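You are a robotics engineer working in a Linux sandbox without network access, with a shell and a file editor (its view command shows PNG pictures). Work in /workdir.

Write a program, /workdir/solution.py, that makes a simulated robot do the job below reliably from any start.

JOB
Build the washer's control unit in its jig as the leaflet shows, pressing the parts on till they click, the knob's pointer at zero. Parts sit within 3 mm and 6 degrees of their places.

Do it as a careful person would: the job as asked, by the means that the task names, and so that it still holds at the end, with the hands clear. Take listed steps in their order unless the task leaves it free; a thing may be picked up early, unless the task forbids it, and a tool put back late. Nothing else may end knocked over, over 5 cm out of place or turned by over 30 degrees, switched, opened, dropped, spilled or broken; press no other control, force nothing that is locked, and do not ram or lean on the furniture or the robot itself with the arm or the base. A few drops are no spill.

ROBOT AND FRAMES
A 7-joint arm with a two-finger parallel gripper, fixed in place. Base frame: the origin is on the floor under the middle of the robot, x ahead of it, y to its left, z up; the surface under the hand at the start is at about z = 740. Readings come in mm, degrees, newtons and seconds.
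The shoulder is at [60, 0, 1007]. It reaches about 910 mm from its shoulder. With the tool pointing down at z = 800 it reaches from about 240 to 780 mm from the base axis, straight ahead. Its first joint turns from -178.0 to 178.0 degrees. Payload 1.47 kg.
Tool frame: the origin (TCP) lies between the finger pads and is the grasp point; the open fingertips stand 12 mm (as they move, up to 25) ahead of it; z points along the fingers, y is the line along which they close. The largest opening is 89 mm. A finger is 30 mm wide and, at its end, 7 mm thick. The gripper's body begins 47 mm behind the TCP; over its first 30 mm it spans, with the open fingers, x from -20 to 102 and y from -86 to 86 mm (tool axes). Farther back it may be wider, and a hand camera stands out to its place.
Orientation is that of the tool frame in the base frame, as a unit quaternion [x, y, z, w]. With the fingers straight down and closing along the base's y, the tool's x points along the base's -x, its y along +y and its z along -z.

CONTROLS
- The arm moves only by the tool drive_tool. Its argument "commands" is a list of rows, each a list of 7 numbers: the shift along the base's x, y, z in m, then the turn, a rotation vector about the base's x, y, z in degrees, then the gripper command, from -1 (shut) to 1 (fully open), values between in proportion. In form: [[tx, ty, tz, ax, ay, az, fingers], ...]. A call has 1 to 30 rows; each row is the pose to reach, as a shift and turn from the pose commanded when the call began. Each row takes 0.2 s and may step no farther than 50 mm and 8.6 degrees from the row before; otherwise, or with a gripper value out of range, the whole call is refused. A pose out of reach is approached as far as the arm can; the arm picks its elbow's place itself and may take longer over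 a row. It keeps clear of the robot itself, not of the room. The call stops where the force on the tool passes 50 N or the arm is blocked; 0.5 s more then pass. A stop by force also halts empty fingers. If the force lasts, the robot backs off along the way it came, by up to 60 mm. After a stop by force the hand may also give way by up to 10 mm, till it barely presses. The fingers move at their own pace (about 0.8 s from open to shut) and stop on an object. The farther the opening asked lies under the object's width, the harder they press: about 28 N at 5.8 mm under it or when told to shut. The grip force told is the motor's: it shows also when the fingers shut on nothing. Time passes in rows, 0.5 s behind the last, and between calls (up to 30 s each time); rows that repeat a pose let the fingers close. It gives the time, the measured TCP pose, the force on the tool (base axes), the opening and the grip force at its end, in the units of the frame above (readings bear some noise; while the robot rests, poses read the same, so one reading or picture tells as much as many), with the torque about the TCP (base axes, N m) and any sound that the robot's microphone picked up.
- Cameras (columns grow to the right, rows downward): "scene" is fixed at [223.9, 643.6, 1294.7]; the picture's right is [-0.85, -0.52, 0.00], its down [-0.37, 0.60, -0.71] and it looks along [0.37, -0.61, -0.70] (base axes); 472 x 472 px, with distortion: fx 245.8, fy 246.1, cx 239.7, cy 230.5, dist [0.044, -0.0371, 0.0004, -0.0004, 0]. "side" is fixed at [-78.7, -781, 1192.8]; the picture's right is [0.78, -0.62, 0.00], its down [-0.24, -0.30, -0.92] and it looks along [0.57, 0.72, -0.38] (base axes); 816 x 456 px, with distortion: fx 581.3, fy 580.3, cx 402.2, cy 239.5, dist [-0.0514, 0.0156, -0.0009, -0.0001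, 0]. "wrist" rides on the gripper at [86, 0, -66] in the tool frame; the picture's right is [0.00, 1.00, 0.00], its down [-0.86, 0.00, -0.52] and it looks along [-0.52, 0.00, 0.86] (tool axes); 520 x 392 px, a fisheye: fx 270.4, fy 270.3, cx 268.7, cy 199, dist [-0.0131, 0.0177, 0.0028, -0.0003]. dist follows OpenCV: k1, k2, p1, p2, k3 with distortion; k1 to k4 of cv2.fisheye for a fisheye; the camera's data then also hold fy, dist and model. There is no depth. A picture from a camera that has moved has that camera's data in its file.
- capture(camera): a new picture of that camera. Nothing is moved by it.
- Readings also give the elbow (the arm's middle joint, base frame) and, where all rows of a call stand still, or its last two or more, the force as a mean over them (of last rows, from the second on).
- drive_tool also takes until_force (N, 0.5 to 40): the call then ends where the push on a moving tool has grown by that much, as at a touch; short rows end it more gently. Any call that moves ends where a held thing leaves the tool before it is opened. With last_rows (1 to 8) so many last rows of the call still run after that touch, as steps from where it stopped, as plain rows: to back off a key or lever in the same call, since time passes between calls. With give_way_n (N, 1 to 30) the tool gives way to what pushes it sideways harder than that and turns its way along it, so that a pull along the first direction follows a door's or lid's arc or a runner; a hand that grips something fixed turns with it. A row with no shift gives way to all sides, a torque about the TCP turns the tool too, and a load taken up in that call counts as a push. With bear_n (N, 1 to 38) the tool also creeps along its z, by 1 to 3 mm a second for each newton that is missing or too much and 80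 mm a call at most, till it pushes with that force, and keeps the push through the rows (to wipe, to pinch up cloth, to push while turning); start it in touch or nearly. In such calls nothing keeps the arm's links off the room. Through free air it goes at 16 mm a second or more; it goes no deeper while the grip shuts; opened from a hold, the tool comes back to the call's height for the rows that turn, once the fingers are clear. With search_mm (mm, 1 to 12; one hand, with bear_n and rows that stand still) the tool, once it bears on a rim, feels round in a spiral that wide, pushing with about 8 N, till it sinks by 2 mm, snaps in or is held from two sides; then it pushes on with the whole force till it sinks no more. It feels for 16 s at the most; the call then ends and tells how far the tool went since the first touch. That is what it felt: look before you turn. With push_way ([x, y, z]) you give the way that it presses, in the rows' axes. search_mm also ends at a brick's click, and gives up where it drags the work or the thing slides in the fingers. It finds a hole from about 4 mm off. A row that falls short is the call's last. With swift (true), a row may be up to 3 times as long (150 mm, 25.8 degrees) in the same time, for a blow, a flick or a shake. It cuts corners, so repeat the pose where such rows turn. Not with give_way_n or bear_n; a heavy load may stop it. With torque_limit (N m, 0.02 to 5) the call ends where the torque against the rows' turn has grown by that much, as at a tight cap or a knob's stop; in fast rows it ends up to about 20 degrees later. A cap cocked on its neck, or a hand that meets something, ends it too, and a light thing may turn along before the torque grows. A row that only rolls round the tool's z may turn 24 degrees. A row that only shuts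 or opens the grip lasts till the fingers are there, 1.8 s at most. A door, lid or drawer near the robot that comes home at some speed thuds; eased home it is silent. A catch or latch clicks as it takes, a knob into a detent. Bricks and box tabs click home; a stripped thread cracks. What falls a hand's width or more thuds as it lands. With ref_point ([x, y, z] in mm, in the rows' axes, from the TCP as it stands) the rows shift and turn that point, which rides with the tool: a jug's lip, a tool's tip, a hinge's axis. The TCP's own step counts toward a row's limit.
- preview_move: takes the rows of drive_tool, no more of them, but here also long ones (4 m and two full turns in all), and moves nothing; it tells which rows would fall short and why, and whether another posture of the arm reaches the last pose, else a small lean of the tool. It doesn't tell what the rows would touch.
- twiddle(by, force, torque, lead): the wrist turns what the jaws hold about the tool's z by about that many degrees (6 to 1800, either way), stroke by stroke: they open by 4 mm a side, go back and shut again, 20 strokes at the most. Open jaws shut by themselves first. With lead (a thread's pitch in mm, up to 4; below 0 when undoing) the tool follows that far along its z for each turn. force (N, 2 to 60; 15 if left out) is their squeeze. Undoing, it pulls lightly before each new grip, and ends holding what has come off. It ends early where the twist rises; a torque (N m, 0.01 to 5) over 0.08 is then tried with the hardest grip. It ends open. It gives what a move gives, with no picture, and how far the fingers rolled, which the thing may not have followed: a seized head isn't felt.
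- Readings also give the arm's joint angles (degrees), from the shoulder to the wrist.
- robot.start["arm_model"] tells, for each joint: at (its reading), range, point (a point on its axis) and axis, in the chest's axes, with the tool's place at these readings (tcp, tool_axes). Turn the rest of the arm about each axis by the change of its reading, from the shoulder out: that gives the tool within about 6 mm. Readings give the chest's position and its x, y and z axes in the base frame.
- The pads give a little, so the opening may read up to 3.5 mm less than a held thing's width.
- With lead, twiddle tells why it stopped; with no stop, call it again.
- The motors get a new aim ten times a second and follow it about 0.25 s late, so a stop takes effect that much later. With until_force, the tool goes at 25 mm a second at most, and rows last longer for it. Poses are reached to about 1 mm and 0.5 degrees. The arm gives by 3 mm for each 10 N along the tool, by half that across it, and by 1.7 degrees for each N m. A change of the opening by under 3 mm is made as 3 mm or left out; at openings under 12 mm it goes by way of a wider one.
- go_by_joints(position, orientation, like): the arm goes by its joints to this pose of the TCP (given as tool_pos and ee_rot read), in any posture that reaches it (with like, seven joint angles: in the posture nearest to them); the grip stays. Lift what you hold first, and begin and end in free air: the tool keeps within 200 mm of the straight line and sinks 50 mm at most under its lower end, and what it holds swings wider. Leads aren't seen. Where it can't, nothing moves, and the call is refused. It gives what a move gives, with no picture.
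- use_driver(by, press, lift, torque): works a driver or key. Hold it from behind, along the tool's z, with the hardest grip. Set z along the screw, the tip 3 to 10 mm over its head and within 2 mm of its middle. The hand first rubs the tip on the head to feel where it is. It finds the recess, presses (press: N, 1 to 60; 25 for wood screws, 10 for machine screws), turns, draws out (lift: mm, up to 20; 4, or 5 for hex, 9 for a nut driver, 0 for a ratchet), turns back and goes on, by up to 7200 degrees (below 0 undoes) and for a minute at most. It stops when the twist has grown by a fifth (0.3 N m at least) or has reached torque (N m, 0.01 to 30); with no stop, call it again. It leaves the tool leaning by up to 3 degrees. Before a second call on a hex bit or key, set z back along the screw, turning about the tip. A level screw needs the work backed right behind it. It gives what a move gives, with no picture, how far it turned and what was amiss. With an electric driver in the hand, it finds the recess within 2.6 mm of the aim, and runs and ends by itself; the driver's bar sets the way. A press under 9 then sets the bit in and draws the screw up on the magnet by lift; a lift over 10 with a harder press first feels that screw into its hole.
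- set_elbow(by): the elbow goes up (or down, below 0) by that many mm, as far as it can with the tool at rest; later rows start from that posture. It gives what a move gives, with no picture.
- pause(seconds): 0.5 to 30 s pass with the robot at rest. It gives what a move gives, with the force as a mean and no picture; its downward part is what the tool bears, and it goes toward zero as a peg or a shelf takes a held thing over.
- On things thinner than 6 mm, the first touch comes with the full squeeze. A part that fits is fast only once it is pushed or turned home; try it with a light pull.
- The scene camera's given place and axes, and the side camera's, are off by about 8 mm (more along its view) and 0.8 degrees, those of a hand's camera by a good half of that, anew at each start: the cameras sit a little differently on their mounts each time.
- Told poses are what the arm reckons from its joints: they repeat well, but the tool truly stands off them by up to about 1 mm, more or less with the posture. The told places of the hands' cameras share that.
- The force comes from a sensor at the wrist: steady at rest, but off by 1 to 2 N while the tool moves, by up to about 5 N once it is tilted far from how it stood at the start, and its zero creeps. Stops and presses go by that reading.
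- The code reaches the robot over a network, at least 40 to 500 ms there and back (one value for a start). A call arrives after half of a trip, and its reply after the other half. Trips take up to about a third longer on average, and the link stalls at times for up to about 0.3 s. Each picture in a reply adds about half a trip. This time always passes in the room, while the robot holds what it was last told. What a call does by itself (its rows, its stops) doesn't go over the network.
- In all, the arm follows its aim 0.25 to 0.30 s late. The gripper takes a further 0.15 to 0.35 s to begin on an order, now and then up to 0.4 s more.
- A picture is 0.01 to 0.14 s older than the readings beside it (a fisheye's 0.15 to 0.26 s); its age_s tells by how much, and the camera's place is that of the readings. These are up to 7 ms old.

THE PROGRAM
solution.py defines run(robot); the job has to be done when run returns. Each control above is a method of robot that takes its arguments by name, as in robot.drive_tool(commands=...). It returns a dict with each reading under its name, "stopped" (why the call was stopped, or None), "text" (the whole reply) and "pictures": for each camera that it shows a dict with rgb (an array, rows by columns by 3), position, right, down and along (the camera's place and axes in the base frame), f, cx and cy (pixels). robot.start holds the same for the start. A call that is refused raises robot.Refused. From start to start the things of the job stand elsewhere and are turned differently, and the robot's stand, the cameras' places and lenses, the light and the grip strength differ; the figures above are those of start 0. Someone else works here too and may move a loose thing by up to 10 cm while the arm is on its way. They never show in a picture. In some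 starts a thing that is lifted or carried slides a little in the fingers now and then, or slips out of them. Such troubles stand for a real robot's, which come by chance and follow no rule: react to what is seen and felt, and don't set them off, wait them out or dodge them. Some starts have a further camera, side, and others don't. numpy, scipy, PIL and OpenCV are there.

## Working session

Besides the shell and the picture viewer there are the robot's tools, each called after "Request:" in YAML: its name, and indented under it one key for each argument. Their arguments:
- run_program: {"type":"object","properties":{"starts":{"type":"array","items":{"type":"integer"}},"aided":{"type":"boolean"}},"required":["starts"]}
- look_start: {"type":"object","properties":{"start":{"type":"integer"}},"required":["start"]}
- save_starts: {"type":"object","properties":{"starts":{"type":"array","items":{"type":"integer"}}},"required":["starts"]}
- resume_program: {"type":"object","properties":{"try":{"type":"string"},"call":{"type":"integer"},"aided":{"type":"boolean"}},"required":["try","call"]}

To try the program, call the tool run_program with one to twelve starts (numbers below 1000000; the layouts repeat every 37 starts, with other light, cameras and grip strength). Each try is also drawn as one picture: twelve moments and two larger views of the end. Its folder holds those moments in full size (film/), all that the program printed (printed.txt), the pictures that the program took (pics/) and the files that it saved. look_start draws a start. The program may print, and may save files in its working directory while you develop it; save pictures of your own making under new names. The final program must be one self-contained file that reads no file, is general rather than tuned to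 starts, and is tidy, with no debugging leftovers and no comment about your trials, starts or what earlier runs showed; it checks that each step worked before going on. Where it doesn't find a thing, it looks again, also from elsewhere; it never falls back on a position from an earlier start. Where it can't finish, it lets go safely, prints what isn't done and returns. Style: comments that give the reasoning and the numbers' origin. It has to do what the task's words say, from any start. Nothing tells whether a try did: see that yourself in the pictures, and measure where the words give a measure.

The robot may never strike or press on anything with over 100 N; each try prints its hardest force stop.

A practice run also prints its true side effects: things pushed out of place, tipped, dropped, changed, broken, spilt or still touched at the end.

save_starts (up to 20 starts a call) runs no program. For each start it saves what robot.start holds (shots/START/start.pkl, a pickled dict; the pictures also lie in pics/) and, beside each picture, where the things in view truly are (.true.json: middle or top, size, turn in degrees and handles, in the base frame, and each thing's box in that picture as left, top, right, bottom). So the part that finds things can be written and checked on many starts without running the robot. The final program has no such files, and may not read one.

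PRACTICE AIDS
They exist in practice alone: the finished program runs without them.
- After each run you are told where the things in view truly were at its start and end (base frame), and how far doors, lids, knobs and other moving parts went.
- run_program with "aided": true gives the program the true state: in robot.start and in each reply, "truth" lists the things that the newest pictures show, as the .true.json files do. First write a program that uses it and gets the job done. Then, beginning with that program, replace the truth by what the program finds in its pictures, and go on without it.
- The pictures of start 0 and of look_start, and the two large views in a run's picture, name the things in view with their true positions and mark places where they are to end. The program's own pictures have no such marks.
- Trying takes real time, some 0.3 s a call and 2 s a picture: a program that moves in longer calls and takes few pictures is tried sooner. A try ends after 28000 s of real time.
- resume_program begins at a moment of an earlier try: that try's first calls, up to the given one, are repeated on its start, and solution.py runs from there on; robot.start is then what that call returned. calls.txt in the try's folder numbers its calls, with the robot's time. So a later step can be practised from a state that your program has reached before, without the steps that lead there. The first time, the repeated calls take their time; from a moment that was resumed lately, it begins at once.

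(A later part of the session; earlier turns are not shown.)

```bash
cd /workdir && sed -n 420,800p solution.py
```

```text
    def misses(self, frame, camera=None):
        return self.travel(frame, camera) - self.offset

    def support(self, frame):
        """For each sample, how well (0 to 1) the picture bears the edge out."""
        return np.exp(-0.5 * (self.misses(frame) / self.tolerance) ** 2) / (1 + (self.FAINT / self.strength) ** 2)


def slopes_of(function, state):
    base = function(state)
    return base, np.stack([(function(state + probe) - base) / 0.01 for probe in np.eye(len(state)) * 0.01], 1)


def robust_step(misses, weight, state, spread, softness):
    """Gauss-Newton on edge misses: outliers fade out, and the spread holds the state near zero."""
    base, slopes = slopes_of(misses, state)
    step = np.zeros(len(state))
    for _ in range(4):
        trust = weight / (1 + ((base + slopes @ step) / softness) ** 2) ** 2
        normal = slopes.T @ (slopes * trust[:, None]) + np.diag(1 / spread ** 2)
        step = -np.linalg.solve(normal, slopes.T @ (trust * base) + state / spread ** 2)
    return state + step


def fit(view, shape, frame, play, axes=np.eye(3), covers=()):
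    """Moves a shape till its edges match the picture. Returns its frame and the support (0 to 1).

    play tells how far it may shift along and turn about the given axes, which pass
    through its origin; up to three of the six may be other than zero.
    """
    free, pivot = np.flatnonzero(play), pose(frame[:3, 3], axes)
    play = np.array(play, float)[free]

    def moved(state):
        step = np.zeros(6)
        step[free] = state
        return nudged(pivot, step) @ inverse(pivot) @ frame

    # Parallel edges a few pixels apart make false matches, so a grid of
    # poses, about a pixel apart, is tried first.
    edges = Edges(view, shape, frame, 24, covers)
    if len(edges.points) < 12:
        return frame, 0.0
    some = slice(None, None, len(edges.points) // 400 + 1)
    slopes = slopes_of(lambda state: edges.travel(moved(state)), 0 * play)[1][some]
    counts = np.clip(np.percentile(np.abs(slopes), 90, axis=0) * play, 1, 12).astype(int)
    grid = np.array(list(product(*(np.linspace(-p, p, 2 * n + 1) for p, n in zip(play, counts)))))
    column = np.clip(np.rint((slopes @ grid.T + edges.reach) / edges.STEP), 0, edges.contrast.shape[1] - 1)
    merit = edges.contrast[some] / (edges.contrast[some] + 2 * edges.FAINT)
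    merit = np.average(np.take_along_axis(merit, column.astype(int), 1), 0, edges.foreshortening[some])
    # The slight pull to the middle settles the directions that no edge tells about.
    state = grid[(merit - 0.01 * np.abs(grid / play).sum(1)).argmax()]

    for reach in (3, 2, 2):
        edges = Edges(view, shape, moved(state), reach, covers)
        if len(edges.points) < 12:
            return frame, 0.0
        state = robust_step(lambda s: edges.misses(moved(s)), edges.weight, state, play, reach / 2.5)
    # A long part's sides fit however far it is shifted along them, so each
    # direction is judged by the edges that tell about it, and the worst counts.
    telling = slopes_of(lambda s: edges.travel(moved(s)), state)[1] ** 2 * edges.foreshortening[:, None] + 1e-9
    return moved(state), float((edges.support(moved(state)) @ telling / telling.sum(0)).min())


def fit_mount(views, shape, frame):
    """The camera's true frame in the tool's, and the flat pose of a shape, from views of it from several sides.

    Returns both and the support.
    """
    frames = []
    for view in views:
        # The mounting error counts twice, in the first guess and in this picture: up to 30 mm in all.
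        tries = [fit(view, shape, frame @ pose(start), (10, 10, 16, 0, 0, 0), frame[:3, :3])[0]
                 for start in lattice((-18, 0, 18), (-18, 0, 18), (0,))]
        tries = [fit(view, shape, each, (3, 3, 0, 0, 0, 3), frame[:3, :3]) for each in tries]
        frames.append(max(tries, key=itemgetter(1))[0])
    told, state = views[0].mount, np.zeros(9)
    spread = np.array([6, 6, 6, 0.6, 0.6, 0.6, 10, 10, 2])    # the task's figures, and the survey's error

    def mount(s):
        return nudged(told, s[:6])

    def placed(s):
        return nudged(frame, (s[6], s[7], 0, 0, 0, s[8]))

    for reach, softness in ((3, 30), (4, 2), (3, 1.2), (2, 0.8), (2, 0.8)):
        edges = [Edges(view, shape, where, reach) for view, where in zip(views, frames)]
        edges = [e for e in edges if len(e.points)]
        state = robust_step(lambda s: np.concatenate([e.misses(placed(s), e.view.tool @ mount(s)) for e in edges]),
                            np.concatenate([e.weight for e in edges]), state, spread, softness)
        frames = [placed(state)] * len(views)
        for view in views:
            view.remount(mount(state))
    return mount(state), placed(state), float(np.concatenate([e.support(placed(state)) for e in edges]).mean())


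def fit_askew(views, shape, frame):
    """Fits all six degrees of freedom to pictures from several sides. Returns the frame and the support."""
    frames = [fit(view, shape, frame, (10, 8, 0, 0, 0, 3), turn(yaw_of(frame) * UP))[0] for view in views]
    state, spread = np.zeros(6), np.array([20, 20, 10, 8, 5, 6])
    for reach, softness in ((3, 30), (5, 3), (4, 2), (3, 1.2), (2, 0.8)):
        edges = [e for e in (Edges(view, shape, where, reach) for view, where in zip(views, frames)) if len(e.points)]
        if not edges:
            return frame, 0.0
        state = robust_step(lambda s: np.concatenate([e.misses(nudged(frame, s)) for e in edges]),
                            np.concatenate([e.weight for e in edges]), state, spread, softness)
        frames = [nudged(frame, state)] * len(views)
    return frames[0], float(np.concatenate([e.support(frames[0]) for e in edges]).mean())


# ---------------------------------------------------------------- the kit
# The sizes were measured on the parts, in pictures from several sides. Each
# frame has its origin under the middle of the thing and the axes of the built
# unit: x to the right as seen from the jig's label, y to the rear, z up.

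def jig_shape():
    shape = Shape(2).box(0, 0, 299.4, 114, 0, 8).rectangle(0, -49.7, 100, 12, 8)
    shape.box(136.3, 0, 11.8, 84.2, 8, 20)
    for i, j in CORNERS:
        shape.circle(141 * i, 48.2 * j, 8, 9).box(121.3 * i, 35.9 * j, 18, 12.4, 8, 20)
    for side in (-1, 1):
        shape.box(-136.3, 25.05 * side, 11.8, 34.1, 8, 20)      # the notch for the tab lies between
        shape.line((112.2 * side, -29, 11), (112.2 * side, 29, 11))
    return shape


def housing_shape():
    shape = Shape(2).box(0, 0, 259.4, 59.4, 0, 10.5, hollow=True).box(-139.2, 0, 19, 12, 1.5, 9.3)
    # The top of the lip catches more light than what lies on either side of it.
    shape.rectangle(0, 0, 251.4, 51.5, 16.4, 1).rectangle(0, 0, 247.4, 47.6, 16.4, -1)
    for side in (-1, 1):
        shape.solid(0, 24.8 * side, 251.4, 2, 0, 16.4).solid(124.7 * side, 0, 2, 51.5, 0, 16.4)
        for x in (37, 43, 109, 115):        # the edges of the ribs that bear the board
            shape.line((x * side, -23, 6), (x * side, 23, 6))
    return shape


def board_shape():
    shape = Shape(1.5).solid(0, 0, 229, 46, 0, 2).box(-41.5, 0, 23, 22, 2, 20)
    shape.outline([(-122.75, -23), (122.75, -23), (122.75, 23), (-114.75, 23), (-122.75, 15)], 2)
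    shape.drum(-109, 0, 7.5, 2, 6).box(-74, 0, 12, 12, 2, 6).box(0, 0, 32, 10, 2, 6).drum(38, 0, 7.5, 2, 6)
    for x in (62, 86, 110):
        shape.box(x, 0, 8, 12, 2, 6)
    return shape


def fascia_shape():
    shape = Shape(1.5).box(0, 0, 259, 59, 0, 19.7).circle(-74, 0, 11, 19.2, -1)
    shape.circle(-74, 0, 30.8, 24, -1).rectangle(0, 0, 39.2, 17, 24, -1)      # the rims for ring and bezel
    for x in (-114, 46, 68, 90, 112):       # the rings printed round the buttons, 1 mm wide
        shape.circle(x, 0, 16.1, 19.7, 1).circle(x, 0, 18.1, 19.7, -1)
    return shape


def display_shape():
    shape = Shape().box(0, 0, 43.6, 21.7, 0, 17)
    for x in (-13.9, -5, 5, 13.9):
        shape.rectangle(x, 0, 6.2, 12.4, 17)
    return shape


@dataclass(eq=False)
class Kind:
    """A kind of part."""
    name: str
    shape: Shape
    size: tuple             # length, width and height
    tint: tuple             # blueness, greenness and brightness against the mat
    period: float           # the turn after which it looks and fits the same; 0: any turn
    tips: float             # how high over its foot the fingertips stay, to clear what surrounds its seat
    round: bool = False
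    body: tuple = None      # what the fingers take, if not the whole: middle x, length, width, height
    mark: tuple = None      # a point and its tint, which tell one end from the other
    socket: tuple = None    # length and width of the hollow in its foot

    def __post_init__(self):
        self.body = self.body or (0, *self.size)
        self.long = self.size[0] > 200
        self.points = np.vstack(self.shape.points)
        if self.socket and self.round:
            self.shape.circle(0, 0, self.socket[0], 0, 1)
        elif self.socket:
            self.shape.rectangle(0, 0, *self.socket, 0, 1)

    def loop(self, length, width, z):
        """Points round the part's axis: on a circle if it is round, else on a rectangle."""
        rays = np.array([direction(yaw) for yaw in range(0, 360, 15)])
        if not self.round:
            rays /= np.abs(rays).max(1, keepdims=True)
        return rays * (length / 2, width / 2, 0) + z * UP


def cap(colour, tint):
    return Kind(f'{colour} cap', Shape(0.7).drum(0, 0, 13.9, 0.4, 12, bevel=1), (14.1, 14.1, 12), tint, 0, 2.5,
                round=True, socket=(5.7, 5.7))


JIG = Kind('jig', jig_shape(), (299.4, 114, 20), (-0.45, 0, 0.3), 360, 0,
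           mark=((42, -49.7, 8), (-1.6, 0.4, 0.2)))     # its yellow label
HOUSING = Kind('housing', housing_shape(), (259.4, 59.4, 16.4), (-0.38, 0, 0.25), 360, 2,
               body=(0, 259.4, 59.4, 10.5), mark=((-141, 0, 9), (-0.37, 0, -0.5)))      # its tab
BOARD = Kind('circuit board', board_shape(), (245.5, 46, 20), (-0.3, 0.5, -0.2), 360, 6,
             body=(-41.5, 23, 22, 20), mark=((-41.5, 7, 20), (-1.6, 0.4, 0.1)))         # its transformer
FASCIA = Kind('fascia', fascia_shape(), (259, 59, 27), (-0.42, 0, 0.7), 360, 4,
              body=(0, 259, 59, 19.7), mark=((-74, 0, 19), (-0.35, 0, -0.8)))           # its hole for the shaft
CAPACITOR = Kind('capacitor', Shape(0.7).drum(0, 0, 15.7, 0, 17.4, bevel=1.7),
                 (16, 16, 17.5), (-0.28, -0.3, 0), 0, 8.5, round=True, socket=(7.4, 7.4))
SELECTOR = Kind('selector switch', Shape(0.7).box(0, 0, 22, 22, 0, 14).drum(0, 0, 5.8, 14, 36),
                (22, 22, 36), (-0.55, 0.03, 0.5), 90, 4, body=(0, 22, 22, 14))
DISPLAY = Kind('display module', display_shape(), (43.6, 21.7, 17), (-0.42, 0, -0.55), 180, 6, socket=(32.3, 10.5))
BUZZER = Kind('buzzer', Shape(0.7).drum(0, 0, 12.7, 0, 14.7, bevel=0.5).circle(0, 0, 2.7, 14.7, 1),
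              (12.6, 12.6, 14.7), (-0.37, 0, -0.75), 0, 5, round=True, socket=(7.7, 7.7))
RELAY = Kind('relay', Shape(0.7).box(0, 0, 15, 19, 0, 16.8), (15, 19, 16.8), (-1.65, 0.03, -0.05), 180, 8,
             socket=(8.2, 12.3))
RING = Kind('dial ring', Shape().drum(0, 0, 43.5, 0, 8.8).circle(0, 0, 35.4, 8.8),
            (43.5, 43.5, 8.8), (-0.4, 0, 0.2), 0, 1.8, round=True)
BEZEL = Kind('display bezel', Shape().box(0, 0, 49.8, 27.7, 0, 8.9).rectangle(0, 0, 38.2, 16.3, 8.9),
             (49.8, 27.7, 8.9), (-0.36, 0, -0.7), 180, 1.8, socket=(44.4, 22.5))
KNOB = Kind('programme knob', Shape().drum(0, 0, 27.2, 0.3, 24, bevel=1.4).rectangle(0, 7.1, 2.3, 10.1, 24.2, -1),
            (27.2, 27.2, 24), (-0.42, 0, 0.7), 360, 11, round=True,
            mark=((0, 8, 24), (-1.0, -0.25, 0.2)), socket=(6, 6))                       # its pointer
RED_CAP = cap('red', (-1.35, -0.45, -0.25))
GREY_CAP = cap('grey', (-0.37, 0, 0.12))
GREEN_CAP = cap('green', (-0.1, 0.6, -0.25))

# The leaflet stands on the bench like an easel: 420 mm wide, 315 mm up its
# face, leaning back by 32 degrees. Its frame is at the middle of its foot.
LEAFLET_LEAN = spin(x=-32)
LEAFLET = Shape(3).line((-210, 0, 1), (210, 0, 1))
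LEAFLET.line((-210, 0, 1), apply(LEAFLET_LEAN, (-210, 0, 120))).line((210, 0, 1), apply(LEAFLET_LEAN, (210, 0, 120)))

# The leaflet's steps: each part, what it goes onto, and its seat there (x and height).
STEPS = (
    (HOUSING, JIG, 0, 11), (BOARD, HOUSING, 0, 6),
    (CAPACITOR, BOARD, -109, 2), (SELECTOR, BOARD, -74, 2),
    (DISPLAY, BOARD, 0, 2), (BUZZER, BOARD, 38, 2),
    (RELAY, BOARD, 62, 2), (RELAY, BOARD, 86, 2), (RELAY, BOARD, 110, 2),
    (FASCIA, HOUSING, 0, 11.3),
    (RING, FASCIA, -74, 20), (BEZEL, FASCIA, 0, 20), (KNOB, FASCIA, -74, 20.7),
    (RED_CAP, FASCIA, -114, 20), (GREY_CAP, FASCIA, 46, 20), (GREY_CAP, FASCIA, 68, 20),
    (GREY_CAP, FASCIA, 90, 20), (GREEN_CAP, FASCIA, 112, 20))
SMALL_KINDS = tuple(dict.fromkeys(step[0] for step in STEPS if not step[0].long))


# ---------------------------------------------------------------- what lies on the bench

def chroma(tints):
    return np.hypot(tints[..., 0], 1.5 * tints[..., 1])


def foreign(tints):
    """Which tints, taken against the mat, are not the mat's.

    Grey differs from the blue by 0.37. Shadows keep the mat's hue and darken it by up to 1;
    the sides of dark parts mirror its blue, but the darker they are, the more so.
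    """
    blueness, brightness = tints[..., 0], tints[..., 2]
    return (chroma(tints) > 0.17) | (brightness > 0.6) | (brightness + 2.5 * blueness < -1.05)


def misfit(tints, tint):
    """How unlike a tint others are; about 1 for the same paint. Strong colours vary more."""
    spread = 0.07 + 0.2 * np.abs(np.hypot(tint[0] + 0.4, tint[1]))
    return np.linalg.norm((tints - tint) / (spread, spread, 0.3), axis=-1)


@dataclass(eq=False)
class Thing:
    kind: Kind
    frame: np.ndarray
    belief: float = 1.0         # 0: something is there, but a close look did not bear out what
    distance: float = 0.0       # from the camera, when it was fitted
    shape: Shape = None         # its own, with all that has been fitted onto it

    def __post_init__(self):
        self.shape = self.shape or self.kind.shape

    @property
    def middle(self):
        return apply(self.frame, (0, 0, self.kind.body[3] / 2))

    @property
    def points(self):
        return apply(self.frame, self.kind.points)

    @property
    def upright(self):
        return self.frame[2, 2] > 0.9

    @property
    def bulk(self):
        length, width, height = self.kind.size
        tab = 19 if self.kind is HOUSING else 0
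        return Bulk(self.frame @ shift(-tab / 2, 0, height / 2), np.array([length + tab, width, height]) / 2,
                    self.kind.round)

    @property
    def solids(self):
        """Its bulk in detail."""
        boxes = [Bulk(self.frame @ pose(np.mean(box, 0)), np.ptp(box, axis=0) / 2) for box in self.shape.boxes]
        drums = [Bulk(self.frame @ shift(x, y, (low + high) / 2), np.array([radius, radius, (high - low) / 2]), True)
                 for x, y, radius, low, high in self.shape.drums]
        return boxes + drums

    def overturned(self):
        """Its frame with top and foot exchanged."""
        return self.frame @ shift(z=self.kind.size[2]) @ spin(x=180)

    def grounded(self):
        """Its frame, turned as it is, with its middle over the origin and its lowest point at height zero."""
        lowest = min(self.points[:, 2].min(), self.frame[2, 3])     # not every shape has an edge at its foot
        return shift(*-self.middle[:2], -lowest) @ self.frame


def rests(kind):
    """The ways in which a small part can lie: its frame, the period of its yaw, and how likely that is."""
    ways = [(np.eye(4), kind.period, 1.0)]
    if kind.socket:     # the selector can't stand on its shaft, and the ring looks the same either way up
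        ways.append((spin(x=180), 0 if kind.round else 180, 0.75))
    if kind.round or kind.size[0] < 40:     # display and bezel are too slim to stay on end
        ways.append((spin(y=90), 360, 1.0 if kind is SELECTOR else 0.75))
    if kind.size[0] != kind.size[1]:
        ways.append((spin(y=90) @ spin(z=90), 360, 0.75))
    return [(Thing(kind, turned).grounded(), period, chance) for turned, period, chance in ways]


class Plan:
    """The bench from above, pieced together from the nearest picture of each cell. Known bulks are left blank."""

    CELL = 4.0

    def __init__(self, views, middle, half, z, known=()):
        steps = np.arange(-half, half, self.CELL)
        self.cells = np.stack(np.broadcast_arrays(middle[0] + steps, middle[1] + steps[:, None], z), -1)
        self.tints = np.zeros(self.cells.shape, np.float32)
        nearest = np.full(self.cells.shape[:2], 700.0)
        for view in views:
            distance = np.linalg.norm(self.cells - view.eye, axis=-1)
            better = distance < nearest
            better[better] = view.shows(self.cells[better], 4)
            self.tints[better] = view.sample(view.project(self.cells), view.tints)[better]
            nearest[better] = distance[better]
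        for bulk in known:
            nearest[bulk.distances(self.cells) < 6] = 700
        self.mat = np.float32((nearest < 700) * np.where(foreign(self.tints), -1, 1))

    def alike(self, tint):
        """1 for cells of this tint, 0.3 for other things, -1 for the mat and 0 where nothing was seen."""
        likeness = np.maximum(np.exp(-0.25 * misfit(self.tints, tint) ** 2), 0.3)
        return np.float32(likeness * (self.mat < 0) - (self.mat > 0))

    def match(self, patches, period):
        """The flat frame at which the patches (map, x, y, length, width) have the best mean, and that mean."""
        steps = np.arange(-72, 73) * self.CELL
        offsets = np.stack(np.meshgrid(steps, steps), -1)
        best = (-2.0, None)
        for yaw in range(0, period, 3):
            local = offsets @ turn((0, 0, yaw))[:2, :2]
            kernels = {}
            for values, x, y, length, width in patches:
                inside = np.all(np.abs(local - (x, y)) <= (length / 2, width / 2), axis=-1)
                kernels.setdefault(id(values), [values, 0])[1] += inside / inside.sum() / len(patches)
            score = sum(cv2.filter2D(values, -1, kernel, borderType=cv2.BORDER_CONSTANT)
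                        for values, kernel in kernels.values())
            if score.max() > best[0]:
                best = (float(score.max()), flat(*self.cells.reshape(-1, 3)[score.argmax()], yaw))
        return best[1], best[0]

    def strip(self, kind):
        """The best match for a long thing: its paint, with mat all round."""
        length, width, _ = kind.size
        patches = [(self.alike(kind.tint), 0, 0, length - 8, width - 8)] * 4
        for side in (-1, 1):
            patches += [(self.mat, 0, side * (width / 2 + 14), length, 12),
                        (self.mat, side * (length / 2 + 20), 0, 24, width)]
        return self.match(patches, 180)

    def outline(self):
        """The mat's outline: the hull of its largest piece."""
        _, labels, stats, _ = cv2.connectedComponentsWithStats(
            cv2.erode(np.uint8(self.mat > 0), np.ones((3, 3))))
```

```bash
cd /workdir && sed -n 800,1180p solution.py
```

```text
            cv2.erode(np.uint8(self.mat > 0), np.ones((3, 3))))
        return ConvexHull(self.cells[labels == 1 + stats[1:, 4].argmax()][:, :2]).equations


class Bench:
    """What is known of the bench: its height, the jig, the leaflet and the loose parts."""

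    def __init__(self, level):
        self.level = level
        self.mat = self.edge = self.jig = self.leaflet = None
        self.things = []

    def furniture(self, jig=True):
        fixed = []
        if self.leaflet is not None:
            fixed.append(Bulk(self.leaflet @ LEAFLET_LEAN @ shift(0, 90, 155), np.array([218, 96, 168])))
        if jig and self.jig is not None:
            # The jig's plate, its blocks, and the room for the unit.
            fixed += [Bulk(self.jig @ shift(z=half[2]), np.array(half))
                      for half in ((149.7, 57, 4.5), (142.2, 42.1, 10), (130, 30, 34))]
        return fixed

    def large(self):
        return self.furniture() + [thing.bulk for thing in self.things if thing.kind.long]

    def on_mat(self, points, margin=0.0):
        return (points[..., :2] @ self.edge[:, :2].T + self.edge[:, 2]).max(-1) <= -margin

    def learn_mat(self, views):
        """The mat is the bluest large area; green and purple things are left out first."""
        tints = np.vstack([view.tints[:240:4, ::4].reshape(-1, 3) for view in views])
        tints = tints[np.abs(tints[:, 1]) < 0.1]
        self.mat = np.median(tints[tints[:, 0] > np.percentile(tints[:, 0], 80)], 0)
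        for _ in range(3):
            self.mat = np.median(tints[np.linalg.norm((tints - self.mat)[:, :2], axis=1) < 0.12], 0)

    def balance(self, view):
        """Takes a picture's tints against the mat in it: the exposure changes from one to the next."""
        same = np.linalg.norm((view.tints - self.mat)[..., :2], axis=-1) < 0.12
        view.tints = view.tints - np.float32(np.median(view.tints[same], 0) if same.sum() > 2000 else self.mat)
        return view

    # ------------------------------------------------------------ the large things

    def find_long(self, kind, plan, views):
        """A long thing: a strip of its paint, borne out by its edges."""
        frame, score = plan.strip(kind)
        frame[2, 3] = self.level
        ends = [Thing(kind, *self.refit(kind.shape, frame @ spin(z=turned), views, (14, 10, 0, 0, 0, 4)))
                for turned in (0, 180)]
        thing = max(ends, key=lambda end: end.belief * self.marked(end, views, 6))
        return thing if score > 0.6 and thing.belief > 0.2 or score > 0.35 and thing.belief > 0.4 else None

    def find_leaflet(self, plan, views):
        """The leaflet's foot: 420 mm of paper with mat in front of it and at both ends."""
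        paper = -plan.mat
        frame, score = plan.match([(paper, -105, 16, 210, 24), (paper, 105, 16, 210, 24), (plan.mat, 0, -16, 420, 24),
                                   (plan.mat, -238, 6, 32, 24), (plan.mat, 238, 6, 32, 24)], 360)
        frame[2, 3] = self.level
        return self.refit(LEAFLET, frame, views, (16, 10, 0, 0, 0, 4))[0] if score > 0.7 else None

    @staticmethod
    def refit(shape, frame, views, play):
        """Fits a shape in the picture that shows the most of it, from nearest."""
        points = apply(frame, np.vstack(shape.points)[::9])
        view = max(views, key=lambda view: view.shows(points).mean() - np.linalg.norm(view.eye - frame[:3, 3]) / 1000)
        return fit(view, shape, frame, play, frame[:3, :3])

    @staticmethod
    def marked(thing, views, play):
        """From 1 if the nearest picture shows a thing's mark within the play of its place, down to 0.4 if not."""
        point, tint = thing.kind.mark
        around = apply(thing.frame, point + lattice(*[np.linspace(-play, play, 9)] * 2, (0,)))
        views = [view for view in views if view.shows(around).all()]
        if not views:
            return 0.7
        view = min(views, key=lambda view: np.linalg.norm(view.eye - around[0]))
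        unlike = np.percentile(misfit(view.sample(view.project(around)[None], view.tints)[0], tint), 5)
        return 0.4 + 0.6 * np.exp(-0.1 * unlike ** 2)

    # ------------------------------------------------------------ the small parts

    def blind(self, view, bulks):
        """The mask of where a picture can't show the mat: beyond its edge, and behind the fingers and the bulks."""
        rows, columns = view.rgb.shape[:2]
        points = view.on_level(lattice(range(0, rows, 2), range(0, columns, 2), (0,))[:, 1::-1], self.level)
        clear = self.on_mat(points)
        clear[clear] = view.shows(points[clear], 2.5)
        for bulk in bulks:
            clear[clear] = ~bulk.hides(view.eye, points[clear], 3)
        return ~clear.reshape(-1, len(range(0, columns, 2))).repeat(2, 0).repeat(2, 1)[:rows, :columns]

    def update(self, view, others=()):
        """Brings the loose parts up to date with a picture. Others, from other sides, help to tell top from foot."""
        stuff = foreign(view.tints)
        not_mat = np.float32(grown(stuff | self.blind(view, self.furniture()), 2))
        self.things = [thing for thing in self.things
                       if view.sample(view.project(thing.points)[None], not_mat).mean() > 0.5]
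        blind = self.blind(view, self.large())
        for spot, distance in self.spots(view, stuff & ~blind, blind):
            known, explained, stray = self.account(view, spot)
            # A part is fitted anew only if it has moved or is now seen from much nearer.
            if len(known) < 2 and (stray or any(other.distance > 1.2 * distance for other in known)):
                thing = self.recognise(view, spot, blind, others)
                if thing and (stray or thing.belief > 0.6 * min(known[0].belief, 0.6)):
                    thing.distance = distance
                    self.things = [other for other in self.things if other not in known] + [thing]
                    known, explained, stray = self.account(view, spot)
            # What is left over may be a part that has rolled up against another.
            thing = known and stray and self.recognise(view, spot & ~explained, blind | explained, others)
            if thing:
                thing.distance = distance
                self.things.append(thing)

    def account(self, view, spot):
        """The known parts in a spot, the mask that they explain, and whether more than their blur is left over."""
        masks = {thing: view.silhouette(thing.points) for thing in self.things if not thing.kind.long}
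        known = [thing for thing, mask in masks.items() if (mask & spot).sum() > 0.1 * mask.sum()]
        explained = grown(sum((masks[thing] for thing in known), 0 * spot), 3)
        return known, explained, (spot & ~explained).sum() > max(25, 0.15 * spot.sum())

    def spots(self, view, stuff, blind):
        """The patches that are the size of a small part or two and lie mostly in open mat, with their distances."""
        _, labels, stats, _ = cv2.connectedComponentsWithStats(np.uint8(stuff))
        for label in np.flatnonzero((stats[:, 4] > 25) & (stats[:, 4] < 20000)):
            spot = labels == label
            points = view.on_level(pixels_of(spot), self.level + 8)
            distance = np.linalg.norm(points.mean(0) - view.eye)
            if (5 < np.linalg.norm(points - points.mean(0), axis=1).max() < 65 and distance < 520
                    and blind[grown(spot, 1) & ~spot].mean() < 0.35):
                yield spot, distance

    def recognise(self, view, spot, blind, others=()):
        """The kind and pose that explain a spot best, by its paint, its outline and its edges; or None."""
        depth = cv2.distanceTransform(np.uint8(spot), cv2.DIST_L2, 3)
        tint = view.tints[depth >= min(2.5, 0.6 * depth.max())].mean(0)
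        if chroma(tint) > 0.5:
            # The blur spreads a strong colour; the true outline is where it has faded to less than half.
            spot = spot & (chroma(view.tints) > 0.45 * chroma(tint))
        filled = view.silhouette(view.on_level(pixels_of(spot), self.level)) & ~blind
        centre = centre_of(filled)

        def centre_on_spot(thing):
            height = thing.middle[2]
            thing.frame[:3, 3] += view.on_level(centre, height) - thing.middle
            for _ in range(2):
                own = centre_of(view.silhouette(thing.points[::2]) & ~blind, centre)
                thing.frame[:3, 3] += view.on_level(centre, height) - view.on_level(own, height)
            return thing

        def likeness(thing, play):
            own = view.silhouette(thing.points[::2]) & ~blind
            mark = self.marked(thing, [view], play) if thing.kind.mark and thing.upright else 1
            return np.count_nonzero(own & filled) / np.count_nonzero(own | filled) * mark * thing.belief

        guesses = []
        for kind in SMALL_KINDS:
            paint = np.exp(-0.04 * misfit(tint, kind.tint) ** 2)
            for rest, period, chance in rests(kind) if paint > 0.6 else ():
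                turned = [centre_on_spot(Thing(kind, flat(0, 0, self.level, yaw) @ rest, paint * chance))
                          for yaw in range(0, period or 1, 30)]
                guesses += sorted(((likeness(guess, 2), guess, period) for guess in turned), key=itemgetter(0))[-4:]
        # Fitting takes time, so it is done only for the guesses that cover the spot about as well as the best.
        least = max([0.2] + [0.5 * score for score, _, _ in guesses])
        found = []
        for score, guess, period in guesses:
            if score > least:
                guess.frame, support = fit(view, guess.kind.shape, guess.frame, (3, 3, 0, 0, 0, 16 if period else 0))
                also = [other for other in others if other.shows(guess.points[::5]).all()]
                supports = [support] + [fit(other, guess.kind.shape, guess.frame, (1.5, 1.5, 0, 0, 0, 0))[1]
                                        for other in also]
                # The socket tells top from foot; where neither end shows well, the better one is not marked down.
                twin = Thing(guess.kind, guess.overturned())
                ends = [np.prod([self.right_end(thing, each) for each in (view, *also)]) for thing in (guess, twin)]
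                guess.belief = np.mean(supports) * likeness(guess, 1) * ends[0] / min(1, max(ends))
                # The more pictures there are, the more their edges count.
                found.append((guess.belief * np.mean(supports) ** (len(also) / 2), guess))
        return max((each for each in found if each[1].belief > 0.25), key=itemgetter(0), default=(0, None))[1]

    @staticmethod
    def right_end(thing, view):
        """How much likelier a pose gets by whether the end that faces the camera shows a socket.

        A socket is darker than its rim by 0.4 to 2 in brightness, the middle of a top by 0.2 at most.
        """
        kind, eye = thing.kind, apply(inverse(thing.frame), view.eye)
        foot = eye[2] < 0
        if not kind.socket or not view.shows(thing.points[::5]).all():
            return 1.0

        def brightness(size):
            points = apply(thing.frame, kind.loop(*size, 0 if foot else kind.size[2]))
            return view.sample(view.project(points)[None], view.tints)[0, :, 2]

        socket = np.array(kind.socket)
        inside = np.r_[brightness(0.3 * socket), brightness(socket - 2)]
        darker = np.median(brightness((socket + kind.size[:2]) / 2)) - np.percentile(inside, 20)
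        facing = np.interp(abs(eye[2]) / np.linalg.norm(eye), (0.15, 0.35), (0, 1))
        return np.interp(darker, (0.2, 0.45), (0.4, 1.5) if foot else (1, 0.4)) ** facing

    # ------------------------------------------------------------ a part that has fallen onto something

    def changes(self, view, before):
        """The mask of what a picture shows on and by the jig that an earlier one from the same pose did not."""
        rows, columns = view.rgb.shape[:2]
        points = view.on_level(np.dstack(np.meshgrid(range(columns), range(rows))), self.level + 20)
        then = before.sample(before.project(points), before.tints)
        # The unit's play and the arm's friction shift things by up to 2 pixels.
        around = np.ones((5, 5))
        beyond = np.maximum(view.tints - cv2.dilate(then, around), cv2.erode(then, around) - view.tints)
        mask = (beyond > (0.08, 0.06, 0.12)).any(-1) & foreign(view.tints)
        mask &= (np.abs(apply(inverse(self.jig), points)[..., :2]) < (290, 190)).all(-1)
        for thing in self.things:
            mask &= ~grown(view.silhouette(thing.points), 4)
        return mask

    def patches(self, view, before):
        """The three largest patches of change, with their holes filled and the thin lines of shifted edges left out."""
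        mask = cv2.morphologyEx(np.uint8(self.changes(view, before)), cv2.MORPH_OPEN, np.ones((3, 3))) > 0
        labels = cv2.connectedComponents(np.uint8(grown(mask, 2)))[1] * mask
        sizes = np.bincount(labels[mask], minlength=1)
        return [view.silhouette(view.on_level(pixels_of(labels == label), self.level))
                for label in np.argsort(-sizes)[:3] if sizes[label] > 25]

    def footprint(self, views, befores, solids):
        """Where two pictures of the jig agree that a small thing has come to lie: points at its mid-height, or None."""
        found = []
        for masks in product(*map(self.patches, views, befores)) if len(views) == len(befores) == 2 else ():
            # The sight lines through the two patches' middles pass closest at the thing's.
            heights = self.level + np.arange(6.0, 80)[:, None]
            lines = [view.on_level(centre_of(mask), heights) for view, mask in zip(views, masks)]
            apart, middles = np.linalg.norm(lines[0] - lines[1], axis=1), np.mean(lines, 0)
            # Its shadow draws that point down, but it is at least 4 mm over any plate beneath.
            floor = max(solid.top_over(middles[[apart.argmin()]]) for solid in solids if solid.half[:2].min() > 20)
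            middle = middles[max(apart.argmin(), np.searchsorted(heights[:, 0], floor + 4))]
            cells = middle + lattice(range(-36, 37, 2), range(-36, 37, 2), (0,))
            shares = [view.sample(view.project(cells)[None], np.float32(mask))[0] for view, mask in zip(views, masks)]
            cells = cells[np.minimum(*shares) > 0.5]
            if apart.min() < 10 and len(cells) > 15:        # half of what the buzzer, the smallest part, covers
                found.append(cells)
        return max(found, key=len, default=None)

    def evidence(self, kind, view, before):
        """For each pixel, how much it speaks for a part of this kind: its paint, where it was not before."""
        new = ~self.blind(view, self.large())
        if before is not None:
            new |= self.changes(view, before)
        likeness = np.exp(-0.1 * misfit(view.tints, kind.tint) ** 2)
        return np.float32(np.where(foreign(view.tints), likeness - 1 + 1.3 * new, -1))

    def cover(self, kind, views, befores, point):
        """The frame near a point at which a long part's top covers the most evidence; good to about 5 mm.

        Six degrees of freedom are too many for a grid: the best of random poses are varied, ever less.
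        """
        maps = [self.evidence(kind, view, before) for view, before in zip_longest(views, befores)]
        top = lattice(np.linspace(-0.48, 0.48, 24), np.linspace(-0.42, 0.42, 5), (0,)) * kind.size
        top[:, 2] = 2 if kind is BOARD else kind.body[3]
        random = np.random.default_rng(0)
        states = (*point[:2], self.level + 25, 0, 0, 0) + random.uniform(-1, 1, (3000, 6)) * (150, 150, 25, 10, 6, 90)
        for generation in range(10):
            turns = Rotation.from_euler('xyz', states[:, 3:], degrees=True).as_matrix()
            points, scores = top @ turns.transpose(0, 2, 1) + states[:, None, :3], 0
            for view, values in zip(views, maps):
                rays = view.eye - points
                size = np.sqrt(np.abs((rays * turns[:, None, :, 2]).sum(-1)) / np.linalg.norm(rays, axis=-1) ** 3)
                seen = view.shows(points.reshape(-1, 3)).reshape(size.shape)
                scores += (view.sample(view.project(points), values) * seen * size).mean(1)
            best = states[np.argsort(-scores)[:30]]
            varied = best.repeat(20, 0) + random.normal(size=(600, 6)) * (20, 20, 10, 8, 4, 6) * 0.75 ** generation
            states = np.vstack([best, varied])
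            states[:, 2], states[:, 3] = states[:, 2].clip(self.level, self.level + 60), states[:, 3].clip(-35, 35)
        return pose(best[0, :3], turns[scores.argmax()])

    def find_askew(self, kind, frames, views):
        """A long part that lies roughly at one of the frames, perhaps with an end or side propped up; or None."""
        ends = []
        for frame, turned in product(frames, (0, 180)):
            thing = Thing(kind, frame @ spin(z=turned), 0)
            # Height and roll are the least sure, and neighbouring edges trap the fit: it gets a few jolts.
            for jolt in (shift(), shift(z=8), spin(x=12), spin(x=-12), shift(z=-8)):
                jolted = Thing(kind, *fit_askew(views, kind.shape, thing.frame @ jolt))
                thing = max(thing, jolted, key=lambda each: each.belief)
            ends.append(thing)
        thing = max(ends, key=lambda end: end.belief * self.marked(end, views, 3))
        # The fingers can take it if it lies nearly flat, or stands on its side.
        return thing if thing.belief > 0.45 and (thing.frame[2, 2] > 0.8 or abs(thing.frame[2, 2]) < 0.2) else None


# ---------------------------------------------------------------- the arm

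class Kinematics:
    """The arm's joints, from the model in robot.start."""

    # With the elbow bent less than 42 degrees the arm is within 10 mm of full
    # stretch and no longer follows a straight line well.
    LEAST_BEND = 42.0

    def __init__(self, start):
        model, chest = start['arm_model'], np.array(start['chest position'])
        self.at = np.array(model['at'])
        self.low, self.high = np.array(model['range']).T + [[3], [-3]]
        self.low[3] = self.LEAST_BEND
        self.points = np.array(model['point']) + chest
        self.axes = np.array(model['axis']) / np.linalg.norm(model['axis'], axis=1, keepdims=True)
        self.tool = pose(np.array(model['tcp']) + chest, np.array(model['tool_axes']).T)
        self.shoulder = self.points[0]

    def forward(self, joints):
        """The tool's pose, and each joint's place and axis."""
        rotation, offset, points, axes = np.eye(3), np.zeros(3), [], []
        for point, axis, angle in zip(self.points, self.axes, joints - self.at):
            points.append(rotation @ point + offset)
            axes.append(rotation @ axis)
            own = turn(axis * angle)
            offset = offset + rotation @ (point - own @ point)
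            rotation = rotation @ own
        return pose(offset, rotation) @ self.tool, np.array(points), np.array(axes)

    def bearing(self, point):
        return heading(point - self.shoulder)

    def radius(self, point):
        return float(np.linalg.norm((point - self.shoulder)[:2]))

    def at_polar(self, radius, bearing, z):
        return np.array([*(self.shoulder + radius * direction(bearing))[:2], z])

    def solve(self, tool):
        """The elbow-up posture that reaches a pose, or None. The third joint stays at zero."""
        bearing = self.bearing(tool[:3, 3])
        roll = wrap(bearing - heading(tool[:3, 1]) - 90)
        joints, moving = np.array([bearing, 25, 0, 110, 0, 45, roll], float), [0, 1, 3, 4, 5, 6]
        for _ in range(25):
            reached, points, axes = self.forward(joints)
            # 200 mm of lever put turns and shifts on one scale.
            error = np.r_[tool[:3, 3] - reached[:3, 3], 200 * np.radians(turn_of(tool[:3, :3] @ reached[:3, :3].T))]
            if np.linalg.norm(error) < 0.3:
                joints[[0, 4, 6]] = wrap(joints[[0, 4, 6]])
                return joints if np.all((joints >= self.low) & (joints <= self.high)) else None
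            slopes = np.vstack([np.cross(axes, reached[:3, 3] - points).T, 200 * axes.T])[:, moving]
            step = np.degrees(np.linalg.solve(slopes.T @ slopes + 30 * np.eye(6), slopes.T @ error))
            joints[moving] += step * min(1, 30 / np.abs(step).max())
        return None


def hand(position, yaw, lean=0.0):
    """A tool pose, fingers down, with the camera on the side that yaw names.

    A lean above zero swings the fingertips toward that side and raises the camera.
    """
    return flat(*position, yaw) @ spin(y=-lean) @ spin(x=180)


class Dropped(Exception):
    """The part has left the fingers."""


class Arm:
    """The robot's controls in terms of poses."""

    def __init__(self, robot):
        self.robot, self.reply = robot, robot.start
        self.kinematics = Kinematics(robot.start)
        self.aim = self.tool
        self.fingers = 1.0
        # The camera's pose is always reckoned from the tool's, since it is the fingers that have to
        # meet what it sees. The pose told with each picture strays from that by up to 0.3 degrees.
        picture = robot.start['pictures']['wrist']
        axes = Rotation.from_matrix(np.stack([picture[name] for name in ('right', 'down', 'along')], 1))
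        self.mount = inverse(self.tool) @ pose(picture['position'], axes.as_matrix())
        self.snapped = False    # whether the last catch that was heard snapped in, rather than popped out
        self.load = None        # the opening at which a part is held

    @property
    def tool(self):
        return pose(self.reply['tool_pos'], Rotation.from_quat(self.reply['ee_rot']).as_matrix())

    @property
    def opening(self):
        return self.reply['grip_width']
```

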